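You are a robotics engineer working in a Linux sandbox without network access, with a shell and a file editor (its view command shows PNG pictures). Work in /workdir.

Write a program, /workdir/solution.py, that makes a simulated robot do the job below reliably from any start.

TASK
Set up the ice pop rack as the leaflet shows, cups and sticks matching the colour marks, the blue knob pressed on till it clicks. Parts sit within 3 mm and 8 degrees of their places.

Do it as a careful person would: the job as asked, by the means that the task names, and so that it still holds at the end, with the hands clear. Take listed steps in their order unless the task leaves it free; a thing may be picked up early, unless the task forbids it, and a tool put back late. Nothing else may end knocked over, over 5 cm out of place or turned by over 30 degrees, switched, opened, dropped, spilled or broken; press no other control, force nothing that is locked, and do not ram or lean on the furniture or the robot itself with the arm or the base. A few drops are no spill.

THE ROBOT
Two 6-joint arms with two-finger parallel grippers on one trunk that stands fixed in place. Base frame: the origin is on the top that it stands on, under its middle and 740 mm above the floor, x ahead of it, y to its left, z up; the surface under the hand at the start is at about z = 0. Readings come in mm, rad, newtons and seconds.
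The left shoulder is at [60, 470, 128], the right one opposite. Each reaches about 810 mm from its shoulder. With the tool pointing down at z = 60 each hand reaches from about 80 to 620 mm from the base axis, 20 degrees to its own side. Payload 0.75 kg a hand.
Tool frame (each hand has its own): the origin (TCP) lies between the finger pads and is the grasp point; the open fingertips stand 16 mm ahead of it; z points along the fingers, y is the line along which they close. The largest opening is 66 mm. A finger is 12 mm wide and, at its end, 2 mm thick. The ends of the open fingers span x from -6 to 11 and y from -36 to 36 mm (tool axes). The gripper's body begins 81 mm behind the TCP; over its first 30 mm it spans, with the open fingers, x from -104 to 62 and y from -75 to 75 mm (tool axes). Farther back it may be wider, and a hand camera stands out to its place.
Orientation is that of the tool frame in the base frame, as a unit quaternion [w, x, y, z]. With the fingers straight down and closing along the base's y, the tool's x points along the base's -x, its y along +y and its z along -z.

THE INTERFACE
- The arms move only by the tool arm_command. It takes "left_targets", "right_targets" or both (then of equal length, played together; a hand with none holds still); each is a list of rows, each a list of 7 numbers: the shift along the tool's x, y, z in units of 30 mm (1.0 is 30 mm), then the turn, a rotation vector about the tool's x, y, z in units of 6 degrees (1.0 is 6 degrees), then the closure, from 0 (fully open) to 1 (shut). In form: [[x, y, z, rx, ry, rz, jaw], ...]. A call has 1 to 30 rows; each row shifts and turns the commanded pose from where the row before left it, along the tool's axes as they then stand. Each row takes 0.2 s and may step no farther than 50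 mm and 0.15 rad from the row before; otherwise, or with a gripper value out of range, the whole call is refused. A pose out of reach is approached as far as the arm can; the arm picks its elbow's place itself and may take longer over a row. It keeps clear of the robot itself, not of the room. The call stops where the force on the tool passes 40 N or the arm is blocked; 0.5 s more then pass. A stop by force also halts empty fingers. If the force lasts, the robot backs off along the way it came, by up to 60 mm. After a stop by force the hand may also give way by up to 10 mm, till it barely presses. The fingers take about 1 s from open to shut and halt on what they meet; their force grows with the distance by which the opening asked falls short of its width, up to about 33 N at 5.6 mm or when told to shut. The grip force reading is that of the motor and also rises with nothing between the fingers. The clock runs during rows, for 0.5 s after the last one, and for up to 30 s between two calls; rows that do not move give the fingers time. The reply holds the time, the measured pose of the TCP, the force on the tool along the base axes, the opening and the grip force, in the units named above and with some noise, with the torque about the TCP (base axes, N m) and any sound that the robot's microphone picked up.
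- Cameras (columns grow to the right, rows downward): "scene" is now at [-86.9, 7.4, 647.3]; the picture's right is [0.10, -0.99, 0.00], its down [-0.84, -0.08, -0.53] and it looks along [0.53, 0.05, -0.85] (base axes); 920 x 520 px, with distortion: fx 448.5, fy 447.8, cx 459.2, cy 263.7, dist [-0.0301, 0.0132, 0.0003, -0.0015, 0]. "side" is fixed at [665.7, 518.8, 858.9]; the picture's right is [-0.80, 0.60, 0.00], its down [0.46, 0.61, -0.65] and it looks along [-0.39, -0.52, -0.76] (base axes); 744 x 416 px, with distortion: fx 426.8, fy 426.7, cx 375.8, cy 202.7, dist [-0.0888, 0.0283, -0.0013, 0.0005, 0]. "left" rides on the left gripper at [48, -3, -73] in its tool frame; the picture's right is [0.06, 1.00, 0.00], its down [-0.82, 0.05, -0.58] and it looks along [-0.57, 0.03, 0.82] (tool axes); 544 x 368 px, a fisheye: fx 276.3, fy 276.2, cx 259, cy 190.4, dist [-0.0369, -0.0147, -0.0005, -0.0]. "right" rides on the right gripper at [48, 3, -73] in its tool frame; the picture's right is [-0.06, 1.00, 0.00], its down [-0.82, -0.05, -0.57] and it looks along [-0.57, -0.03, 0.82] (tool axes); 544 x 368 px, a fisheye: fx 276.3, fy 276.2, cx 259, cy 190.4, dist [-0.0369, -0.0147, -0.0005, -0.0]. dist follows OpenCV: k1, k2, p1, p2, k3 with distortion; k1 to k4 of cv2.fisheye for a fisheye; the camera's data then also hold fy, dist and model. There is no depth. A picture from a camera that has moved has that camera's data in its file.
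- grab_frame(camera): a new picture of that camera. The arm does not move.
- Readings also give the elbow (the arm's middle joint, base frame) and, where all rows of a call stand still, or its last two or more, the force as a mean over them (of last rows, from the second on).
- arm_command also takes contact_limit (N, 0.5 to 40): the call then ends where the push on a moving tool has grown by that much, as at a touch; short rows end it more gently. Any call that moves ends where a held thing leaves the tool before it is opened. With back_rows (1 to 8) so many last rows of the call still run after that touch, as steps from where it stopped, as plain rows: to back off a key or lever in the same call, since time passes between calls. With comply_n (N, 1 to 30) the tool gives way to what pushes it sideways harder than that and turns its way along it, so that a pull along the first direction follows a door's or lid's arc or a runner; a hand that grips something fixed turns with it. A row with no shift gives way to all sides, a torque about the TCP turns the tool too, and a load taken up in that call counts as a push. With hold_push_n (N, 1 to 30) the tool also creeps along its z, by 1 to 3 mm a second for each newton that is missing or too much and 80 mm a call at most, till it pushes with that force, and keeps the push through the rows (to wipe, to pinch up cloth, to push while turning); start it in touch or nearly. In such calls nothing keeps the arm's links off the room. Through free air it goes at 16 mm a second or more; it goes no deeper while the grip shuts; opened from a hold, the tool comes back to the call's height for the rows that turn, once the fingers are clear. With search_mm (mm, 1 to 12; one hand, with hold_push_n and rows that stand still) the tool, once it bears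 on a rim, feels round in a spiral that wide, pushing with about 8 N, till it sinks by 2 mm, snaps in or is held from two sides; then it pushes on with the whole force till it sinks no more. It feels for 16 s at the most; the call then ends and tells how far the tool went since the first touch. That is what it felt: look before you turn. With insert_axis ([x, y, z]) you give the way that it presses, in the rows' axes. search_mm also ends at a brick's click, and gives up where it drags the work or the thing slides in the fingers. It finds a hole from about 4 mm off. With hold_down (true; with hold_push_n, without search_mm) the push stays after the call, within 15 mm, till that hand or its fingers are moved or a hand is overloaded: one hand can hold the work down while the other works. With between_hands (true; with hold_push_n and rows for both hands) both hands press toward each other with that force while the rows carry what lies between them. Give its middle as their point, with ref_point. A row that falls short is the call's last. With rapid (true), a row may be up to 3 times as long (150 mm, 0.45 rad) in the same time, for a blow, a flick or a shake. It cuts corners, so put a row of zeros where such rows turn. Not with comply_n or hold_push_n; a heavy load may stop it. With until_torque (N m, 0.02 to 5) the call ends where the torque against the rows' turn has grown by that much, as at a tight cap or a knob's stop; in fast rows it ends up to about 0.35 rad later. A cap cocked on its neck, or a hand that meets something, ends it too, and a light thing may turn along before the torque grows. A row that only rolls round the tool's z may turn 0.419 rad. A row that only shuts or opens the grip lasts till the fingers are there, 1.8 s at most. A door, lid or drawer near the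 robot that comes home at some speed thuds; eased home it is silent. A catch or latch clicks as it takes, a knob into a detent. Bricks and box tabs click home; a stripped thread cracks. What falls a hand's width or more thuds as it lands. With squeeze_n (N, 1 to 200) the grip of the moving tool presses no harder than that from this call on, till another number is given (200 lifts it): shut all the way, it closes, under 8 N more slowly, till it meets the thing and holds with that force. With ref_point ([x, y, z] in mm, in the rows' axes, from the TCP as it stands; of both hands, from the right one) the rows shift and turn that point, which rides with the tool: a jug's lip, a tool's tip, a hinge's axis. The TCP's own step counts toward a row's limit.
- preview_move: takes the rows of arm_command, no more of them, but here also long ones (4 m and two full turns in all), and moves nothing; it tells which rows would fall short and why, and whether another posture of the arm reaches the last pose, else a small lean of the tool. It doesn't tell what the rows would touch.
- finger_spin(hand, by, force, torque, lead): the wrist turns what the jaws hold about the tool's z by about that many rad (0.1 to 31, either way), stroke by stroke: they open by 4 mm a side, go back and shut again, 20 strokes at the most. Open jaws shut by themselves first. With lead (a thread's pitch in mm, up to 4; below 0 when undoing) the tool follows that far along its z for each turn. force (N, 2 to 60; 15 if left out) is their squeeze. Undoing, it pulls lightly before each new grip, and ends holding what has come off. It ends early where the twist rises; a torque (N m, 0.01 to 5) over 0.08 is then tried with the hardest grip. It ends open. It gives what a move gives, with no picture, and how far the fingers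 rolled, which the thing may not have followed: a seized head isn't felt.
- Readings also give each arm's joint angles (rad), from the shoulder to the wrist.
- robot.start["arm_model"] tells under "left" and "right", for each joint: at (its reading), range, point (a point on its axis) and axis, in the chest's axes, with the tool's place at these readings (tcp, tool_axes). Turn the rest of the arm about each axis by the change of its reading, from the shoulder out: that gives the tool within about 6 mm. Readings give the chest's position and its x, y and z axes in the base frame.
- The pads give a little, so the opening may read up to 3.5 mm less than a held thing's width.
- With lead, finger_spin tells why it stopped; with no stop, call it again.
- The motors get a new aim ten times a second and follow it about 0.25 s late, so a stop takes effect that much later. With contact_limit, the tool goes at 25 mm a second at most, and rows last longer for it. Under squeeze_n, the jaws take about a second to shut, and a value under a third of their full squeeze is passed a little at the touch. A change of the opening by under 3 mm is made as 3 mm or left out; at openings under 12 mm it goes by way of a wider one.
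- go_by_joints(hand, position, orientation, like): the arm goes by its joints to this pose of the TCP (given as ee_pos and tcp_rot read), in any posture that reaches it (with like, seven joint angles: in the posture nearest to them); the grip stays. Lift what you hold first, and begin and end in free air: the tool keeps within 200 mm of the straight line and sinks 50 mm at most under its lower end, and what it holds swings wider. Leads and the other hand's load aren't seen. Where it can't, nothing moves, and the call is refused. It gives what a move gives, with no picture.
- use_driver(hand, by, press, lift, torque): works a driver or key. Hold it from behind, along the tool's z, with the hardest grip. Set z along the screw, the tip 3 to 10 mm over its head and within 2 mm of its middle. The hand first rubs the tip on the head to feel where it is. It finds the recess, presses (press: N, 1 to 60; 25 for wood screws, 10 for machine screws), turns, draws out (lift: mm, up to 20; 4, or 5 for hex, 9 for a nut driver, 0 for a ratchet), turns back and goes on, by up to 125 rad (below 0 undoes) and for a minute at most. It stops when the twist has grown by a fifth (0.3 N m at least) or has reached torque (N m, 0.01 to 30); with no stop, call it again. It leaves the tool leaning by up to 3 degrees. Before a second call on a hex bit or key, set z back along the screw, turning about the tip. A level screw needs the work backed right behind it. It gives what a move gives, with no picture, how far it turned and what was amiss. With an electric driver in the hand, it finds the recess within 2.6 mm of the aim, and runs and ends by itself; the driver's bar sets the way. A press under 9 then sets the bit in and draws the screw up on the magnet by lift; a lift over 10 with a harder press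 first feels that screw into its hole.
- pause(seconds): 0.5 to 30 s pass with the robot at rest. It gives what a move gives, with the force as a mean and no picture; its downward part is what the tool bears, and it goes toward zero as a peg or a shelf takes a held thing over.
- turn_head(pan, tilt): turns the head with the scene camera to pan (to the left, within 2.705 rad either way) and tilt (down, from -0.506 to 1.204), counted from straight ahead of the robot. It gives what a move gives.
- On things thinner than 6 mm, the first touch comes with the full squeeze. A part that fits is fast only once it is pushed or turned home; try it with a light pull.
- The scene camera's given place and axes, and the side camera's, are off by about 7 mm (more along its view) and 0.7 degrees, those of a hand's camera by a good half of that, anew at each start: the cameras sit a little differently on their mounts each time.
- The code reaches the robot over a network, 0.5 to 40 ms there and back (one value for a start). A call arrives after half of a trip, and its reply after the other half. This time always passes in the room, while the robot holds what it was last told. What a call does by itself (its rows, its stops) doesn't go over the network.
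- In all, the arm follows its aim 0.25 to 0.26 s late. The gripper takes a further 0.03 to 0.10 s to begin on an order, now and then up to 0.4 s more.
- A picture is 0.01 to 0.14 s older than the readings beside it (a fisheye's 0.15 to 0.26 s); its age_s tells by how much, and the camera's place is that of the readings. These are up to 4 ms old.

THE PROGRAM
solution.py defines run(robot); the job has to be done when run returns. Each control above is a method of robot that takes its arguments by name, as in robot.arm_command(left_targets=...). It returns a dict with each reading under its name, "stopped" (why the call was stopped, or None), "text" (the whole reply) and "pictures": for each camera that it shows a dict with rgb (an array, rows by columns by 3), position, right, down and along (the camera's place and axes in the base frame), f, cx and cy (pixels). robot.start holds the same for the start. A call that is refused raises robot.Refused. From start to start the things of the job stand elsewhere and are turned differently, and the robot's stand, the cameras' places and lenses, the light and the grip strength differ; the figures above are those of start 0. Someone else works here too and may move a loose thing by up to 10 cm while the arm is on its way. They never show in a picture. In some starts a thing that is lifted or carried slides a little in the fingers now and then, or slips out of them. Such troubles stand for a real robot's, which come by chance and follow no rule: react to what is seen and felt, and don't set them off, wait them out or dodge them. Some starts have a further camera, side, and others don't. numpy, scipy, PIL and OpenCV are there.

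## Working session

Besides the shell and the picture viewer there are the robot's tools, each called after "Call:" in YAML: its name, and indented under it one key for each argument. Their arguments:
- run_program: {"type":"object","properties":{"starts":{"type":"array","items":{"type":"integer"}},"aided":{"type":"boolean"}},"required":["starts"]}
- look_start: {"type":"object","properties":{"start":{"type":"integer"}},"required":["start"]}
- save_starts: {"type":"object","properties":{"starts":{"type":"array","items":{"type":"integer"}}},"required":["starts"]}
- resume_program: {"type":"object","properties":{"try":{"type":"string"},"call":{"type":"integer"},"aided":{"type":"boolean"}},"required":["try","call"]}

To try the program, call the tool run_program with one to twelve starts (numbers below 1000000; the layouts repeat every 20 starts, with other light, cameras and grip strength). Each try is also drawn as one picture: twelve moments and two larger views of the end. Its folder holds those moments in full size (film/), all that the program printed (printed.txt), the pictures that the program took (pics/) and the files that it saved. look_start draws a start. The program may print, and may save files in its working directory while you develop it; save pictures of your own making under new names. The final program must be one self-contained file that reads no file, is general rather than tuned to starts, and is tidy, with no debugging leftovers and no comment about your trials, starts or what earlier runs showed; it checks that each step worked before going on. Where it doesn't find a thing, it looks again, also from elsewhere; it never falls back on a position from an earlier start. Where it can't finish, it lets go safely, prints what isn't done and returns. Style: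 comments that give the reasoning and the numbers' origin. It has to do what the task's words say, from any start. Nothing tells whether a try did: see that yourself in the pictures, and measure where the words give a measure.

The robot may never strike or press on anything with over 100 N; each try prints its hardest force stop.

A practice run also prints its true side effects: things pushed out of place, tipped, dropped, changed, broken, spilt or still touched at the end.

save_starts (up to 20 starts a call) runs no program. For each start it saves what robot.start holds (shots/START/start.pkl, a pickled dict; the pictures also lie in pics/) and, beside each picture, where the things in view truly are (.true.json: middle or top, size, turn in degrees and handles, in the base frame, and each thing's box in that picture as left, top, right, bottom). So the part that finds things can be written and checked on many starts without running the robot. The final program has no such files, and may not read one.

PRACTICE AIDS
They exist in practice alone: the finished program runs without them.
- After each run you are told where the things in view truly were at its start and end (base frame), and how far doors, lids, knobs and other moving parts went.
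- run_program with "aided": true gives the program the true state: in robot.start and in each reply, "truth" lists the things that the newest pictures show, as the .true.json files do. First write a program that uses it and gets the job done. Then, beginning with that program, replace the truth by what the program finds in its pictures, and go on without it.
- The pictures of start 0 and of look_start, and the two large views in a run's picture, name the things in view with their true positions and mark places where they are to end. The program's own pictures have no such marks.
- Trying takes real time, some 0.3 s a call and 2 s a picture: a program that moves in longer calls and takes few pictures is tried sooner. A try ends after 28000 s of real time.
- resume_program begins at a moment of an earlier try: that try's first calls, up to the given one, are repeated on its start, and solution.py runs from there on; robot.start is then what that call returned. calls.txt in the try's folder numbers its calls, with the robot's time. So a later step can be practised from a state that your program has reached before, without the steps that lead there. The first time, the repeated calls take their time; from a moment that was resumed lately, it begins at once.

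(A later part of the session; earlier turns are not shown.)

```bash
cd /workdir && cat src/50_world* src/60_arm*
```

```text
# ---------------------------------------------------------------- what stands where

class Unfinished(Exception):
    """The job cannot be carried on."""


class Thing:
    def __init__(self, kind, colour, T=None):
        self.kind, self.colour = kind, colour
        self.T = T            # None while it is not known, or in a hand
        self.held = False
        self.home = None      # its seat, once it has been seen to sit there

    def __str__(self):
        return f"the {self.colour} {self.kind.name}" if self.colour in POP_COLOURS else f"the {self.kind.name}"

    @property
    def middle(self):
        return apply(self.T, self.kind.hull.middle)

    @property
    def body(self):
        return self.kind.hull, self.T


Guess = collections.namedtuple("Guess", "kind T rarity socket")


class World:
    def __init__(self):
        self.rack, self.leaflet = Thing(RACK, "pale"), Thing(LEAFLET, "pale")
        self.guide, self.battens, self.knob = Thing(GUIDE, "pale"), Thing(BATTENS, "wood"), Thing(KNOB, "blue")
        self.rests = [Thing(kind, "wood") for kind in 2 * (CUP_REST, STICK_REST)]
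        self.pops = [Thing(kind, colour) for kind in (CUP, STICK) for colour in 2 * POP_COLOURS]
        self.loose = self.rests + [self.guide] + self.pops + [self.knob]
        self.marks = []       # the colour of the mark at each of SLOTS
        self.table = None     # the table's edges, as rows of outward normal and offset

    def known(self, but=()):
        return [t for t in [self.rack, self.leaflet, self.battens] + self.loose if t.T is not None and t not in but]

    def bodies(self, but=()):
        return [t.body for t in self.known(but)]

    def inside_table(self, points):
        """How far within the table's edges points lie."""
        return -(np.asarray(points)[..., :2] @ self.table[:, :2].T + self.table[:, 2]).max(-1)

    def sockets(self, kind, but=()):
        """The holders and poses in which a part of this kind could be standing, and none is known to."""
        found = [(holder, holder.T @ pose((0, y, z))) for holder in self.known(but) if tilt(holder.T) < 10 * DEG
                 for part, y, z in SOCKETS.get(holder.kind, ()) if part is kind]
        return [(holder, T) for holder, T in found
                if not any(t.kind is kind and norm(t.T[:3, 3] - T[:3, 3]) < 15 for t in self.known(but))]

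    # ---- the fixed things, from a picture of the whole table

    def find_table(self, view):
        mask = cv2.morphologyEx(view.table.astype(np.uint8), cv2.MORPH_OPEN, np.ones((9, 9), np.uint8))
        _, labels, stats, _ = cv2.connectedComponentsWithStats(mask)
        v, u = np.nonzero((labels > 0) & (stats[labels, 4] > 1500) & (np.indices(mask.shape) % 4 == 0).all(0))
        self.table = ConvexHull(view.on_level(np.c_[u, v], 0)[:, :2]).equations

    def find_rack(self, view):
        """Look for a row of six colour marks, two of each colour, with grey between and around them."""
        pop = cv2.GaussianBlur(sum(view.paint(c) for c in POP_COLOURS), (0, 0), 1.5)
        marks = np.array([(-34.7, y, -7) for y in SLOTS])
        around = np.array([(-34.7, 0, -7), (-34.7, 135, -7), (-34.7, -135, -7), *(marks + (0, 0, -22))])
        places = np.array(list(itertools.product(range(120, 620, 5), range(-380, 380, 5), [DECK]))).reshape(100, -1, 3)
        tries = []
        for yaw in np.arange(-40, 41, 2.5) * DEG:
            on, off = ([sample(pop, view.pixels(places + p)) for p in ps @ rot_z(yaw).T] for ps in (marks, around))
            score = np.sum(on, 0) - np.sum(off, 0)
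            tries.append((score.max(), pose(places.reshape(-1, 3)[score.argmax()], rot_z(yaw))))
        for _, T in sorted(tries, key=lambda t: -t[0])[:5]:
            found = fit(lambda d: [sight(view, RACK.shape, varied(T, d, (0, 0, 0)), view.covers)],
                        [10, 10, 8, 0.012, 0.012, 0.04], (6, 4, 3))
            T = varied(T, found.x, (0, 0, 0))
            shares = np.array([sample(view.paint(c), view.pixels(apply(T, marks))[None])[0] for c in POP_COLOURS])
            colours = [POP_COLOURS[i] for i in shares.argmax(0)]
            if found.shares[0] > 0.5 and shares.max(0).min() > 0.3 and sorted(colours) == sorted(2 * POP_COLOURS):
                self.marks = colours
                self.rack.T = pose(view.on_level(view.pixels(T[:3, 3]), DECK)[0], rot_z(heading(T[:, 0])))
                return True
        return False

    def find_leaflet(self, view):
        """The leaflet is the big pale board behind the rack."""
        hidden = grown(view.silhouette(view.covers + [self.rack.body]), 2)
        pale = cv2.GaussianBlur(view.paint("pale"), (0, 0), 2)
        value = np.pad(((2 * pale - 1) * ~hidden).astype(np.float32)[1:-1, 1:-1], 1)
        face = np.array([(148 * h, y, 257 * h) for h in np.linspace(0.03, 0.97, 9) for y in np.linspace(-200, 200, 13)])
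        places = np.array(list(itertools.product(range(60, 460, 10), range(-300, 300, 10), [-DECK])))
        places = apply(self.rack.T, places)[:, None]
        tries = []
        for yaw in np.arange(-30, 31, 5) * DEG:
            score = sample(value, view.pixels(places + face @ rot_z(yaw).T)).sum(1)
            tries.append((score.max(), pose(places[score.argmax(), 0], rot_z(yaw))))
        fits = [(fit(lambda d: [sight(view, LEAFLET.shape, varied(T, d, (0, 0, 0)), view.covers, "pale")],
                     [20, 20, 2, 0.005, 0.01, 0.1], (16, 8, 4)), T) for _, T in sorted(tries, key=lambda t: -t[0])[:3]]
        found, T = max(fits, key=lambda f: f[0].shares[0])
        if found.shares[0] > 0.35:
            self.leaflet.T = varied(T, found.x, (0, 0, 0))
        return self.leaflet.T is not None

    # ---- the loose things, from any picture

    def free_pixels(self, view, colour, but=()):
        """Where a colour would be news: over the table, off the robot, and off the known things that have it.
        The floor's tiles are red too."""
        taken = [t.body for t in self.known(but) if t.colour == colour and t.kind is not BATTENS]
        taken += [(MARK.hull, self.rack.T @ pose((0, y, 0))) for y, c in zip(SLOTS, self.marks) if c == colour]
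        over_table = cv2.resize((self.inside_table(view.ground) > 25).astype(np.uint8), (view.width, view.height))
        return (over_table > 0) & ~(grown(view.silhouette(taken), 2) | view.robot)

    def covers(self, view, but=()):
        return view.covers + [(t.kind.shape if t.kind is GUIDE else t.kind.hull, t.T) for t in self.known(but)]

    def refine(self, view, guess, colour, but=(), loosely=False):
        """Fit a guess to the edges. A thing that rests as guessed is held to that level and tilt."""
        kind, T = guess[:2]
        middle, eye = apply(T, kind.hull.middle), view.T[:3, 3]
        sightline = unit(middle - eye)
        covers = [(s, C) for s, C in self.covers(view, but)
                  if norm(np.cross(apply(C, s.middle) - eye, sightline)) < s.radius + kind.hull.radius + 10]
        spread = [8, 8, 10, 0.25, 0.25, 0.25] if loosely else [8, 8, 2.5, 0.015, 0.015, 0.2]
        reach = int(np.clip(6 * view.scale(middle), 4, 12))
        found = fit(lambda d: [sight(view, kind.shape, varied(T, d, kind.hull.middle), covers, colour)],
                    spread, (reach, (reach + 3) // 2, 3))
        return varied(T, found.x, kind.hull.middle), found.shares[0]

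    def guesses(self, view, kind, pixel):
        """The ways in which a thing of this kind could be standing or lying so as to show at that pixel."""
        for _, T in self.sockets(kind):
            if norm(view.pixels(T[:3, 3]) - pixel) < (kind.hull.radius + 12) * view.scale(T[:3, 3]):
                yield Guess(kind, T, 0, True)
        tops = [t for t in self.known() if tilt(t.T) < 10 * DEG and t.kind is not LEAFLET and len(kind.lies) > 1]
        grounds = [(0.0, None)] + [(t.T[2, 3], t) for t in tops] + [(14.0, None)] * (kind is GUIDE)
        for (R, rarity), (level, ground) in itertools.product(kind.lies, grounds):
            height = apply(kind.resting(R, (0, 0), level), kind.hull.middle)[2]
            xy = view.on_level(pixel, height)[0, :2]
            if ground and (np.abs(apply(inv(ground.T), [*xy, level])[:2]) > ground.kind.hull.half[:2] + 10).any():
                continue
            if self.inside_table(xy) > 0:
                span = 2 * np.pi / kind.spins if abs(R[2, 2]) > 0.999 else 2 * np.pi
                for yaw in np.arange(0, span - 0.01, (7.5 if kind.hull.radius > 100 else 15) * DEG if span > 1 else 1):
                    yield Guess(kind, kind.resting(rot_z(yaw) @ R, xy, level), rarity + bool(ground), False)

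    def explain(self, view, colour, kinds, free, pixel, hints=()):
        """The kind and pose that best explain the colour round a pixel, or None."""
        guesses = [g for kind in kinds for g in self.guesses(view, kind, pixel)] + list(hints)
        if not guesses:
            return None
        radius = max(g.kind.hull.radius * view.scale(g.T[:3, 3]) for g in guesses[::7])
        patch = Patch(view, colour, free, pixel, 1.5 * radius + 4, self.covers(view))
        slid = []
        for g in guesses:
            gain, T = patch.slide(g.kind.hull, g.T, 8 * view.scale(g.T[:3, 3]) if g.socket else 0.7 * radius)
            slid.append((gain, g._replace(T=T)))
        shortlist, taken = [], collections.Counter()
        for _, g in sorted(slid, key=lambda s: -s[0]):
            group = g.kind, g.socket, round(g.T[2, 3]), round(g.T[2, 2], 2)
            taken[group] += 1
            if taken[group] <= 3 and (g.socket or clearance([(g.kind.hull, g.T)], self.bodies(), 0) > -9):
                shortlist.append((patch.match(g.kind.hull, g.T).gain * (1 - 0.04 * g.rarity), g))
        results = []
        for _, g in sorted(shortlist, key=lambda s: -s[0])[:5]:
            loosely = view.fisheye and g.rarity > 1
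            T, share = self.refine(view, g, colour, loosely=loosely or 0.8 < g.T[2, 2] < 0.99)
            results.append((patch.match(g.kind.hull, T), share, g._replace(T=T)))
        most = max((m.shown * m.quality for m, _, _ in results), default=0) + 1
        results = [(m.gain / most + 0.7 * share - 0.04 * g.rarity, g) for m, share, g in results
                   if m.quality > 0.6 and m.shown > max(25, 0.2 * m.whole) and share > 0.25]
        return max(results, key=lambda r: r[0])[1] if results else None

    def search(self, view, colour, reach=np.inf):
        """Look for the missing things of one colour, no farther than `reach` from the camera."""
        tried = np.zeros((view.height, view.width), bool)
        for _ in range(16):
            missing = [t for t in self.loose if t.colour == colour and t.T is None and not t.held]
            if not missing:
                return
            free = self.free_pixels(view, colour)
            news = ((view.paint(colour) > 0.5) & free & ~tried).astype(np.uint8)
            count, labels, stats, centres = cv2.connectedComponentsWithStats(cv2.erode(news, np.ones((2, 2), np.uint8)))
            spots = [i for i in range(1, count) if stats[i, 4] > 15 and self.may_hold_a_thing(view, centres[i], reach)]
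            if not spots:
                return
            spot = max(spots, key=lambda i: stats[i, 4])
            found = self.explain(view, colour, {t.kind: t for t in missing}, free, centres[spot])
            if found:
                next(t for t in missing if t.kind is found.kind).T = found.T
            else:
                tried |= grown(labels == spot, 2)

    def may_hold_a_thing(self, view, pixel, reach):
        """Whether a ray gets down to the parts' height over the table without meeting the leaflet first."""
        high, eye = view.on_level(pixel, 80), view.T[:3, 3]
        back = inv(self.leaflet.T)
        return (self.inside_table(high[0]) > 0 and norm(high[0] - eye) < reach
                and not LEAFLET.hull.hides(apply(back, eye), apply(back, high))[0])

    def recheck(self, view, thing):
        """Follow a known thing by up to a centimetre; forget it where the picture shows that it is gone.
        Gives whether it was seen."""
        hull, scale, pixel = thing.kind.hull, view.scale(thing.middle), view.pixels(thing.middle)
        if not view.shows(pixel) or apply(inv(view.T), thing.middle)[2] < 20:
            return False
        patch = Patch(view, thing.colour, self.free_pixels(view, thing.colour, [thing]), pixel,
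                      (hull.radius + 14) * scale + 4, self.covers(view, [thing]))
        before = patch.match(hull, thing.T)
        if before.shown < max(25, 0.3 * before.whole):
            return False
        guess = Guess(thing.kind, patch.slide(hull, thing.T, 10 * scale)[1], 0, False)
        T, _ = self.refine(view, guess, thing.colour, [thing], view.fisheye and 0.4 < thing.T[2, 2] < 0.995)
        after = patch.match(hull, T)
        if max(before.quality, after.quality) < 0.55:
            thing.T = thing.home = None
        elif not thing.home and after.quality > max(before.quality - 0.05, 0.55):
            thing.T = T
        return thing.T is not None

    def update(self, view, reach=np.inf):
        """Bring the loose things within `reach` of the camera up to date."""
        for colour in ("wood", "pale") + POP_COLOURS + ("blue",):
            for thing in self.loose:
                if thing.colour == colour and thing.T is not None and norm(thing.middle - view.T[:3, 3]) < reach:
                    self.recheck(view, thing)
            self.search(view, colour, reach)
        guide = self.guide.T
        if guide is not None and abs(guide[2, 3] - 22) < 6 and tilt(guide) < 5 * DEG:
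            self.battens.T = pose((*guide[:2, 3], 14), rot_z(heading(guide[:, 0])))


# ---------------------------------------------------------------- moving a soft arm

class Slipped(Exception):
    """The part has left the fingers."""


def jacobian(hand, q, point):
    """Shift of a point of the tool and turn of the tool, in the base axes, for a radian at each joint."""
    T = tool_at(hand, q)
    return np.column_stack([miss(T, tool_at(hand, q + d), point) / 1e-5 for d in 1e-5 * np.eye(6)])


def miss(T, goal, point):
    return np.r_[apply(goal, point) - apply(T, point), Rotation.from_matrix(goal[:3, :3] @ T[:3, :3].T).as_rotvec()]


class Lag:
    """How far each joint's aim has to lead the joint, which friction and the arm's weight hold back.

    The lead is weights . (1, load, way, way * |load|), with way = +-1 as the joint turns. It differs from
    start to start, so a Kalman filter learns the weights; it begins with those of test moves, in mrad."""
    WEIGHTS = [(0, 0, 2, 0), (8, -22, 5, 12), (3, -8, 7, 0), (0, 0, 4, 0), (0, 0, 5, 0), (0, 0, 3.5, 0)]
    SPREADS = [(3, 1, 1, 1), (12, 25, 3, 4), (8, 20, 3, 3), (3, 20, 2, 3), (4, 30, 2, 5), (3, 1, 2, 1)]
    SCATTER = np.array([1.0, 1.5, 2.0, 3.0, 3.0, 3.0]) / 1000   # of where a joint comes to rest

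    def __init__(self, hand):
        self.hand = hand
        self.weights = np.array(self.WEIGHTS) / 1000
        self.spread = np.array([np.diag(np.square(s)) for s in np.array(self.SPREADS) / 1000])

    def terms(self, q, way):
        load = -jacobian(self.hand, q, (0, 0, -100))[2] / 500
        return np.c_[np.ones(6), load, way, way * np.abs(load)]

    def lead(self, q, way):
        return (self.weights * self.terms(q, way)).sum(1)

    def learn(self, q, way, lead):
        for j, terms in enumerate(self.terms(q, way)):
            if way[j]:
                self.spread[j] += np.diag([0.7, 0, 0.4, 0]) ** 2 * self.SCATTER[j] ** 2
                gain = self.spread[j] @ terms / (terms @ self.spread[j] @ terms + self.SCATTER[j] ** 2)
                self.weights[j] += gain * (lead[j] - self.weights[j] @ terms)
                self.spread[j] -= np.outer(gain, terms @ self.spread[j])


class Arm:
    """One arm. `angles` are as read, `q` and `tool` as they truly are, and `aim` is what the motors were told."""

    def __init__(self, robot, hand):
        self.robot, self.hand = robot, hand
        self.offsets, self.mount, self.lag = np.zeros(6), camera_mount(hand), Lag(hand)
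        self.jaw = 0.0
        self.load = self.grip = None   # the thing in the fingers, and its pose in the tool's frame
        self.width = 0.0               # the opening with which it was taken
        self.read(robot.start)
        self.aim, self.adrift = self.angles, True

    def read(self, reply):
        self.reply = reply
        self.angles, self.opening = joints_read(self.hand, reply), reply[self.hand + "_width"]

    @property
    def q(self):
        return self.angles + self.offsets

    @property
    def tool(self):
        return tool_at(self.hand, self.q)

    def bodies(self, q=None, opening=None):
        q = self.q if q is None else q
        own = arm_bodies(self.hand, q, self.opening if opening is None else opening)
        return own + ([(self.load.kind.hull, own[0][1] @ self.grip)] if self.load else [])

    def send(self, aims, **options):
        """Give the motors these aims, a row for each, or more where one would be too long.
        Gives whether the rows ran to their end."""
        chain = [self.aim]
        for aim in aims:
            far, turn = gap(tool_at(self.hand, chain[-1]), tool_at(self.hand, aim))
            chain += list(np.linspace(chain[-1], aim, 2 + int(max(far / 45, turn / 0.135)))[1:])
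        poses = [tool_at(self.hand, aim) for aim in chain]
        rows = [[*(as_nudge(inv(a) @ b) / np.repeat([30, 6 * DEG], 3)).tolist(), self.jaw] for a, b in zip(poses, poses[1:])]
        for first in range(0, len(rows), 30):
            self.read(self.robot.arm_command(**{self.hand + "_targets": rows[first:first + 30]}, **options))
            stopped = self.reply["stopped"]
            self.aim = chain[min(first + 30, len(rows))]
            if stopped:
                # A stop leaves the aim at the tool, or level with it on the line of the row that was cut short.
                self.aim, self.adrift = self.angles, True
                row = re.search(r"row (\d+)", stopped)
                if row and "row's line" in stopped:
                    a, b = poses[first + int(row[1]) - 1:][:2]
                    way, got = b[:3, 3] - a[:3, 3], tool_at(self.hand, self.angles)[:3, 3] - a[:3, 3]
                    self.aim = joints_for(self.hand, shifted(a, way * (way @ got) / max(way @ way, 1e-6)))
                note("stop", stopped)  #D
            if self.load and self.opening < self.width - 6:
                raise Slipped
            if stopped:
                return False
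        return True

    def anchor(self):
        """Rows are steps from the last aim, which a stop leaves unsure; this gives the arm an outright one."""
        if self.adrift:
            T = tool_at(self.hand, self.aim)
            turn = np.roll(Rotation.from_matrix(T[:3, :3]).as_quat(), 1)
            with contextlib.suppress(self.robot.Refused):
                self.read(self.robot.go_by_joints(hand=self.hand, position=T[:3, 3].tolist(), orientation=turn.tolist(),
                                                  like=list(self.reply[self.hand + "_joint angles"])))
                self.adrift = False

    def follow(self, path, touch=None):
        """Take the joints through a list of true angles; with `touch`, stop at a push of so many newtons.
        A joint that has next to no way to go keeps its aim, and its friction holds it still."""
        path = np.vstack([self.q, path])
        moving = np.abs(path - path[0]).max(0) > Lag.SCATTER / 3
        ways = np.sign(np.diff(path, axis=0)) * moving
        aims = [self.aim]
        for q, way in zip(path, [ways[0], *ways]):
            aims.append(np.where(way != 0, q - self.offsets + self.lag.lead(q, way), aims[-1]))
        if touch:
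            # Turning the friction round feels like a push, so that is done first.
            return self.send(aims[1:2]) and self.send(aims[2:], contact_limit=touch)
        done = self.send(aims[1:] + aims[-1:])
        if done:
            self.lag.learn(self.q, ways[-1], self.aim - self.angles)
        return done

    def glide(self, T, stride=15.0, touch=None):
        """Move the tool straight to T, by `stride` mm a row."""
        far, turn = gap(self.tool, T)
        shares = np.linspace(0, 1, 2 + int(max(far / stride, turn / 0.06)))[1:]
        path = [joints_for(self.hand, between(self.tool, T, s)) for s in shares]
        return min(map(leeway, path)) > -0.04 and self.follow(path, touch)

    def trim(self, T, point, tolerance, tries=4):
        """Bring a point of the tool and the tool's turn to T, within tolerances along and about the base axes.
        Each joint that moves adds its own scatter, so only those move that are worth it."""
        for _ in range(tries):
            error = miss(self.tool, T, point) / tolerance
            if np.abs(error).max() < 1:
                return True
            J = jacobian(self.hand, self.q, point) / np.array(tolerance)[:, None]
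            options = []
            for used in itertools.product((0, 1), repeat=6):
                step = np.linalg.lstsq(J * used, error, rcond=None)[0] * used
                options.append((norm(J @ step - error) ** 2 + norm(J * used * Lag.SCATTER) ** 2 / 2, step))
            step = min(options, key=lambda o: o[0])[1]
            if not step.any() or leeway(self.q + step) < -0.04 or not self.follow([self.q + step]):
                break
        return np.abs(miss(self.tool, T, point) / tolerance).max() < 1

    def set_jaws(self, opening):
        self.jaw = float(1 - min(opening, WIDEST) / WIDEST)
        self.send([self.aim])
```

```bash
cd /workdir && cat src/70_plan* dev/hooks.py dev/build.py dev/lib.py dev/util.py
```

```text
# ---------------------------------------------------------------- choosing grasps and ways

# `tool` is the tool's pose in the part's frame. `lean` turns it about the line along which the fingers close,
# from straight above the part; where it is positive the hand camera is underneath.
Grasp = collections.namedtuple("Grasp", "tool width opening lean cost")


def grasps(kind, holds):
    """Each hold is (closing axis, width, z of the faces' middle, how far the tips pass that, cost)."""
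    found = []
    for (axis, width, z, depth, cost), lean in itertools.product(holds, range(-170, 181, 10)):
        closing = np.eye(3)[axis]
        R = np.column_stack([np.cross(closing, -UP), closing, -UP]) @ rot_y(-lean * DEG)
        tool = pose(z * UP + depth * R[:, 2] - R @ PAD, R)
        if clearance([(PALM, tool)], [(kind.hull, np.eye(4))]) > 0:
            found.append(Grasp(tool, width, min(width + 14, WIDEST), lean * DEG, cost))
    return found


# The tips stop short of a flange's or a handle's lower edge, since that comes to lie on the rack.
GRASPS = {CUP: grasps(CUP, [(0, 52, -5.5, 3, 0), (1, 32, -5.5, 3, 0.8), (0, 39, -52, 2, 2), (1, 19, -52, 2, 2)]),
          STICK: grasps(STICK, [(0, 24, -14, 6, 0), (1, 12, -12, 4, 1.5), (0, 24, -14, 0, 1)]),
          KNOB: grasps(KNOB, [(0, 26, -5.7, 3.5, 0), (0, 17, -19, 2, 2)]),
          GUIDE: grasps(GUIDE, [(0, 56, -4, 2.5, 0)])}
STANDOFF = 55.0   # from here the hand camera sees a part whole, between the open fingers
PARKED = np.array([0.0, -0.57, 2.09, 0.0, 1.62, 0.0])   # folded over its foot, out of the scene camera's way

# One carry: the poses of the tool as it takes the part, and of the part as it is let go.
Carry = collections.namedtuple("Carry", "arm grasp tool place end cost")


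def backed_off(tool, by):
    return tool @ pose((0, 0, -by))


def lowest(bodies):
    return min(apply(T, shape.corners)[:, 2].min() for shape, T in bodies)


class Place:
    """A pose in which a part stands or could be put down, and what each grasp costs there."""

    def __init__(self, world, thing, T, holder=None, penalty=0.0):
        self.world, self.kind, self.T, self.holder, self.penalty = world, thing.kind, T, holder, penalty
        self.others = world.bodies([thing]) + [(STAND, np.eye(4))]
        # `rise` takes the part's foot 12 mm over all that lies beside it.
        foot = apply(T, thing.kind.hull.probes)
        near = [apply(B, b.probes) for b, B in world.bodies([thing, world.leaflet])]
        near = np.vstack(near)
        near = near[(near[:, :2] > foot[:, :2].min(0) - 8).all(1) & (near[:, :2] < foot[:, :2].max(0) + 8).all(1)]
        self.rise = max(near[:, 2].max(initial=0) + 12 - foot[:, 2].min(), 30)
        self.reached, self.cleared = {}, {}

    def reachable(self, arm):
        """{index of a grasp: [(cost, the part's pose)]} by reach and lean alone."""
        if arm not in self.reached:
            self.reached[arm] = found = {}
            for (i, grasp), T in itertools.product(enumerate(GRASPS[self.kind]), self.kind.alike(self.T)):
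                tool = T @ grasp.tool
                lean = np.arccos(np.clip(-tool[2, 2], -1, 1))
                if lean > 65 * DEG or abs(tool[2, 1]) > 0.6:
                    continue
                q = joints_for(arm.hand, tool)
                room = leeway(q)
                for other in (backed_off(tool, STANDOFF), shifted(tool, self.rise * UP)):
                    if room > 0.06:
                        there = joints_for(arm.hand, other)
                        room = min(room, leeway(there)) if np.abs(there - q).max() < 1.2 else 0
                if room > 0.06:
                    cost = (lean / (40 * DEG)) ** 4 + 2 * max(0.3 - room, 0) + 0.1 * abs(q[5]) + 0.2 * abs(q[3])
                    if self.holder and self.kind is STICK:
                        # The handle hides the blade's tip from a camera above it.
                        cost += np.interp(grasp.lean / DEG, (-20, -10, 10, 35, 45), (6, 2, 0, 0, 4))
                    found.setdefault(i, []).append((cost, T))
        return self.reached[arm]

    def cost(self, arm, i):
        """(cost, the part's pose) of grasp i with clearances counted in; the cost is infinite where it collides."""
        if (arm, i) not in self.cleared:
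            grasp, best = GRASPS[self.kind][i], (np.inf, None)
            for cost, T in sorted(self.reachable(arm).get(i, ()), key=lambda c: c[0]):
                if cost < best[0]:
                    room = room_for(arm, T @ grasp.tool, grasp.opening, self.others)
                    best = min(best, (cost + 0.25 * max(7 - room, 0) if room > 0.5 else np.inf, T), key=lambda c: c[0])
            self.cleared[arm, i] = best
        return self.cleared[arm, i]


def room_for(arm, tool, opening, others):
    """The least clearance of the open hand at a pose and on its way there."""
    room = 7.0
    for back in (0, 20, STANDOFF):
        bodies = arm_bodies(arm.hand, joints_for(arm.hand, backed_off(tool, back)), opening)[:3]
        room = min(room, 3 * lowest(bodies), clearance(bodies, others, 7))
        if room < 0:
            break
    return room


def best_carry(arms, start, end):
    """The cheapest way to take a part from one place to another in one grip, or None."""
    if not arms:
        return None
    options = []
    for arm in arms:
        here, there = start.reachable(arm), end.reachable(arm)
        options += [(GRASPS[start.kind][i].cost + min(c for c, _ in here[i]) + min(c for c, _ in there[i]), arm, i)
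                    for i in here if i in there]
    best = None
    for bound, arm, i in sorted(options, key=lambda o: o[0]):
        if best and bound >= best.cost:
            break
        grasp, (take, T) = GRASPS[start.kind][i], start.cost(arm, i)
        if take < np.inf:
            put, at = end.cost(arm, i)
            if put < np.inf and (not best or grasp.cost + take + put < best.cost):
                best = Carry(arm, grasp, T @ grasp.tool, end, at, grasp.cost + take + put)
    return best


def free_spots(world, thing, count=5):
    """Places on the table that are well clear of everything, both arms' reach counting for most."""
    grid = np.array(list(itertools.product(range(90, 520, 20), range(-400, 401, 20), [40.0])))
    room = np.minimum(world.inside_table(grid) - 60, STAND.distance(grid) - 30)
    for shape, T in world.bodies([thing]):
        corners = apply(T, shape.corners)[:, :2]
        edges = ConvexHull(corners).equations
        room = np.minimum(room, (grid[:, :2] @ edges[:, :2].T + edges[:, 2]).max(1))
    reach = np.max([norm(grid - shoulder(hand), axis=1) for hand in SIDES], 0)
    score = np.where(room > thing.kind.hull.half[:2].max() + 22, np.minimum(room, 90) - 0.5 * np.maximum(reach - 540, 0), -np.inf)
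    spots = []
    while len(spots) < count and score.max() > -np.inf:
        spots.append(grid[score.argmax(), :2])
        score[norm(grid[:, :2] - spots[-1], axis=1) < 70] = -np.inf
    return spots


def stopovers(world, thing, lying):
    """Places where a part can be put down to be taken anew: standing ones, or lying ones too."""
    kind, places = thing.kind, []
    if kind is STICK:
        # A stick stands only in a slot, and one in a slot of its own colour would be a step out of turn.
        for holder, T in world.sockets(STICK, [thing]):
            y = apply(inv(world.rack.T), T[:3, 3])[1]
            if holder is not world.guide or world.marks[np.abs(np.array(SLOTS) - y).argmin()] != thing.colour:
                places.append(Place(world, thing, T, holder, 1.5))
    for R, rarity in kind.lies if lying else kind.lies[:1]:
        upright = R[2, 2] > 0.999
        if upright or lying and abs(R[2, 2]) < 0.35:
            span = 2 * np.pi / kind.spins if upright else 2 * np.pi
            for xy, yaw in itertools.product(free_spots(world, thing), np.arange(0, span - 0.01, 30 * DEG)):
                places.append(Place(world, thing, kind.resting(rot_z(yaw) @ R, xy), None, 1 + rarity))
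    return places


def best_route(world, arms, thing, goal):
    """The carries that take a part to the goal at least cost, by way of up to two stopovers; or None."""
    def total(route):
        return sum(c.cost + c.place.penalty + 2 for c in route)

    start = Place(world, thing, thing.T)
    direct = best_carry(arms, start, goal)
    routes = [[direct]] if direct else []
    for lying in (False, True):
        if routes and min(map(total, routes)) < (12 if lying else 5.5):
            break
        places = stopovers(world, thing, lying)
        lasts = {p: best_carry(arms, p, goal) for p in places if p.T[2, 2] > 0.999}
        lasts = sorted(((c.cost, p, c) for p, c in lasts.items() if c), key=lambda l: l[0])
        routes += [[first, last] for _, p, last in lasts[:16] if (first := best_carry(arms, start, p))]
        if lying and not routes:
            firsts = sorted((c for p in places if (c := best_carry(arms, start, p))), key=lambda c: c.cost)
            routes += [[first, second, last] for first in firsts[:12] for _, p, last in lasts[:10]
                       if (second := best_carry(arms, first.place, p))]
    route = min(routes, key=total, default=None)
    return route and (total(route), route)


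def way_between(arm, goal, opening, others):
    """Joint angles, a row apart, that take the arm to the goal clear of everything; or None."""
    def raised(q, by):
        radius = norm((tool_at(arm.hand, q)[:3, 3] - shoulder(arm.hand))[:2])
        return q - [0, by / max(radius, 250), 0, 0, 0, 0]

    def state(q):
        bodies = arm.bodies(q, opening)
        bodies = bodies[:4] + bodies[5:]
        return bodies[0][1][:3, 3], clearance(bodies, others, 25), lowest(bodies[:3] + bodies[4:])

    def is_clear(q):
        # Near its ends the way may be as tight and low as they are. Elsewhere it keeps 25 mm off what is known,
        # and 110 mm up, over any part that someone may have moved.
        at, room, low = state(q)
        return (room > min(25, *(r + 0.15 * norm(at - p) for p, r, _ in ends)) - 3
                and low > min(110, *(z + 0.7 * norm((at - p)[:2]) for p, _, z in ends)) - 8)

    def rows(a, b):
        far, turn = gap(tool_at(arm.hand, a), tool_at(arm.hand, b))
        count = 1 + int(max(far / 32, turn / 0.11, np.abs(b - a).max() / 0.11))
        return list(np.linspace(a, b, count + 1)[1:])

    start = arm.q
    ends = state(start), state(goal)
    folded = np.r_[(start[0] + goal[0]) / 2, PARKED[1:5], (start[5] + goal[5]) / 2]
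    heights = sorted(itertools.product((0, 50, 100, 170), repeat=2), key=sum)
    for via, (up, down) in itertools.product(([], [folded], [raised(folded, 100)]), heights):
        corners = [start] + [raised(start, up)] * (up > 0) + via + [raised(goal, down)] * (down > 0) + [goal]
        path = [q for a, b in zip(corners, corners[1:]) for q in rows(a, b)]
        if all(is_clear(q) for q in path[2::3] + path[::3] + path[1::3]):
            # The last row is cut up so that the arm eases in.
            before = ([start] + path)[-2]
            return path[:-1] + [before + share * (goal - before) for share in (0.6, 0.9, 1)]
    return None




# ---------------------------------------------------------------- development only
import pickle as _pickle, time as _time, traceback as _tb, os as _os
np.set_printoptions(suppress=True, linewidth=200, precision=2)
_D = {"n": 0, "t": 0, "log": [], "pic": 0, "t0": _time.time(), "truth": None, "dir": "."}


def note(*a):
    print(f"[{_D['n']} {_D['t']:.0f}s]", *[f"{x:.2f}" if isinstance(x, float) else x for x in a], flush=True)


def show(name, sights):
    if not sights or _D["dir"] is None:
        return
    v = sights[0].view
    k = 2 if v.fisheye else 1.5
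    im = cv2.resize(v.rgb, None, fx=k, fy=k, interpolation=cv2.INTER_CUBIC)
    for s in sights:
        e = Edges(s, 3)
        if len(e.points):
            for p, b in zip(e.start, e.choose(s.seen, 1.0)[1]):
                cv2.circle(im, tuple(int(round(x)) for x in ((p + .5) * k - .5) * 8), 7, (255, 0, 255) if b < .3 else (0, 0, 255), -1, cv2.LINE_AA, 3)
    cv2.imwrite(f"{_D['dir']}/v{_D['n']:04d}_{name}.jpg", (im[::-1, ::-1] if v.fisheye else im)[..., ::-1], [1, 80])


def show_world(name, w, v, thing=None):
    ts = [t for t in w.known() if t.kind is not BATTENS and (not v.fisheye or norm(t.middle - v.T[:3, 3]) < 400)]
    show(name, [sight(v, t.kind.shape, t.T, w.covers(v, [t])) for t in ts])
    lost = [str(t) for t in w.loose if t.T is None and not t.held]
    if thing is not None and thing.T is not None:
        tr = [t for t in _D["truth"] or [] if t["name"].endswith(thing.kind.name)]
        tr = min(tr, key=lambda t: norm(thing.middle - t["centre"]), default=None)
        note(name, thing.middle, f"tilt {tilt(thing.T) / DEG:.0f}", *(["true off", thing.middle - tr["centre"], tr["tilt"]] if tr else []), *(["lost", lost] if lost else []))
    else:
        note(name, "lost", lost)


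class _Spy:
    def __init__(s, robot):
        s._r, s.start, s.Refused = robot, robot.start, robot.Refused
        s._add("start", {}, robot.start)

    def _add(s, n, k, r):
        d = {a: b for a, b in r.items() if a != "pictures"}
        d["pictures"] = {c: dict(p, rgb=cv2.imencode(".png", p["rgb"])[1]) for c, p in r.get("pictures", {}).items()}
        _D["log"].append((n, k, d, None))
        _D["t"] = r.get("time_s", _D["t"])
        if "truth" in r and n == "grab_frame":
            _D["truth"] = r["truth"]["things"] if isinstance(r["truth"], dict) else r["truth"]
        extra = [l for l in r.get("text", "").split("\n") if "sound" in l or "hear" in l or "microphone" in l]
        if extra:
            note("SOUND", extra)

    def __getattr__(s, n):
        def f(**k):
            _D["n"] += 1
            try:
                r = getattr(s._r, n)(**k)
            except s.Refused as e:
                note("REFUSED", n, e)
                _D["log"].append((n, k, {"refused": str(e)}, None))
                raise
            s._add(n, k, r)
            return r
        return f


def dev_begin(robot):
    return _Spy(robot)


def dev_end(job):
    note("real", _time.time() - _D["t0"], "cpu", _time.process_time(), "pictures", sum(l[0] == "grab_frame" for l in _D["log"]))
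    if _D["dir"] == ".":
        _pickle.dump(_D["log"], open("log.pkl", "wb"))
import glob,sys
s=''.join(open(f).read() for f in sorted(glob.glob('/workdir/src/*.py')))
if 'final' in sys.argv: s=''.join(l for l in s.splitlines(True) if not l.rstrip().endswith('#D'))
else: s+=open('/workdir/dev/hooks.py').read()
compile(s,'solution','exec');open('/workdir/solution.py','w').write(s);print(len(s.splitlines()),'lines')
import os; os.environ["OPENBLAS_NUM_THREADS"]="1"
import glob as _g
for _f in sorted(_g.glob('/workdir/src/*.py')): exec(compile(open(_f).read(),_f,'exec'))
exec(open('/workdir/dev/hooks.py').read());_D['dir']=None
from util import *
np.set_printoptions(suppress=True,linewidth=200,precision=2)
def overlay(sights,scale=2,flip=True,crop=None):
    v=sights[0][0];im=cv2.resize(v.rgb,None,fx=scale,fy=scale,interpolation=cv2.INTER_CUBIC)
    for s in sights:
        e=Edges(s,3)
        if not len(e.points): continue
        g,b=e.choose(s.seen,1.0)
        for p,bb in zip(e.start,b):
            cv2.circle(im,tuple(int(round(x)) for x in ((p+.5)*scale-.5)*8),7,(255,0,255) if bb<.3 else (0,0,255),-1,cv2.LINE_AA,3)
    if crop is not None: im=im[max(0,int(crop[1]*scale)):int(crop[3]*scale),max(0,int(crop[0]*scale)):int(crop[2]*scale)]
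    return im[::-1,::-1] if flip and v.fisheye else im
def painted(v):
    col=dict(table=(0,90,90),pale=(220,220,220),wood=(150,90,20),red=(255,0,0),yellow=(255,255,0),green=(0,255,0),blue=(0,80,255))
    return sum(v.paint(c)[...,None]*np.array(k) for c,k in col.items()).clip(0,255).astype(np.uint8)
from basic import q2R
def read_pose(r,h): return pose(r[h+'_ee_pos'],Rotation.from_quat(np.roll(r[h+'_tcp_rot'],-1)).as_matrix())
def start(i): return pickle.load(open(f'/workdir/shots/{i}/start.pkl','rb'))
def truth(i):
    T={}
    for f in glob.glob(f'/workdir/shots/{i}/pics/*.true.json'):
        for t in json.load(open(f))['things']: T[(t['name'],tuple(t['centre']))]=t
    return list(T.values())
import pickle,cv2,numpy as np,glob,json
def load(run):
    L=pickle.load(open(glob.glob(f'/workdir/runs/{run:03d}_*/log.pkl')[0],'rb'))
    for l in L:
        for p in l[2].get('pictures',{}).values():
            if p['rgb'].ndim<3: p['rgb']=cv2.imdecode(p['rgb'],1)
    return L
def shots(log):
    out=[];last=log[0][2]
    for i,(n,k,r,note) in enumerate(log):
        if 'left_ee_pos' in r: last=r
        if n=='grab_frame': out.append((k['camera'],r['pictures'][k['camera']],last,r.get('truth'),i))
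    return out
def sheet(ims,cols,path='/tmp/a.png',scale=1,labels=None):
    ims=[cv2.resize(np.ascontiguousarray(i),None,fx=scale,fy=scale,interpolation=cv2.INTER_CUBIC if scale>1 else cv2.INTER_AREA) for i in ims]
    if labels is not None:
        for i,l in zip(ims,labels): cv2.putText(i,str(l),(5,18),0,.6,(255,255,255),2)
    h=max(i.shape[0] for i in ims);w=max(i.shape[1] for i in ims)
    rows=-(-len(ims)//cols);S=np.zeros((rows*h,cols*w,3),np.uint8)
    for k,i in enumerate(ims): S[k//cols*h:k//cols*h+i.shape[0],k%cols*w:k%cols*w+i.shape[1]]=i
    cv2.imwrite(path,S[...,::-1])
```

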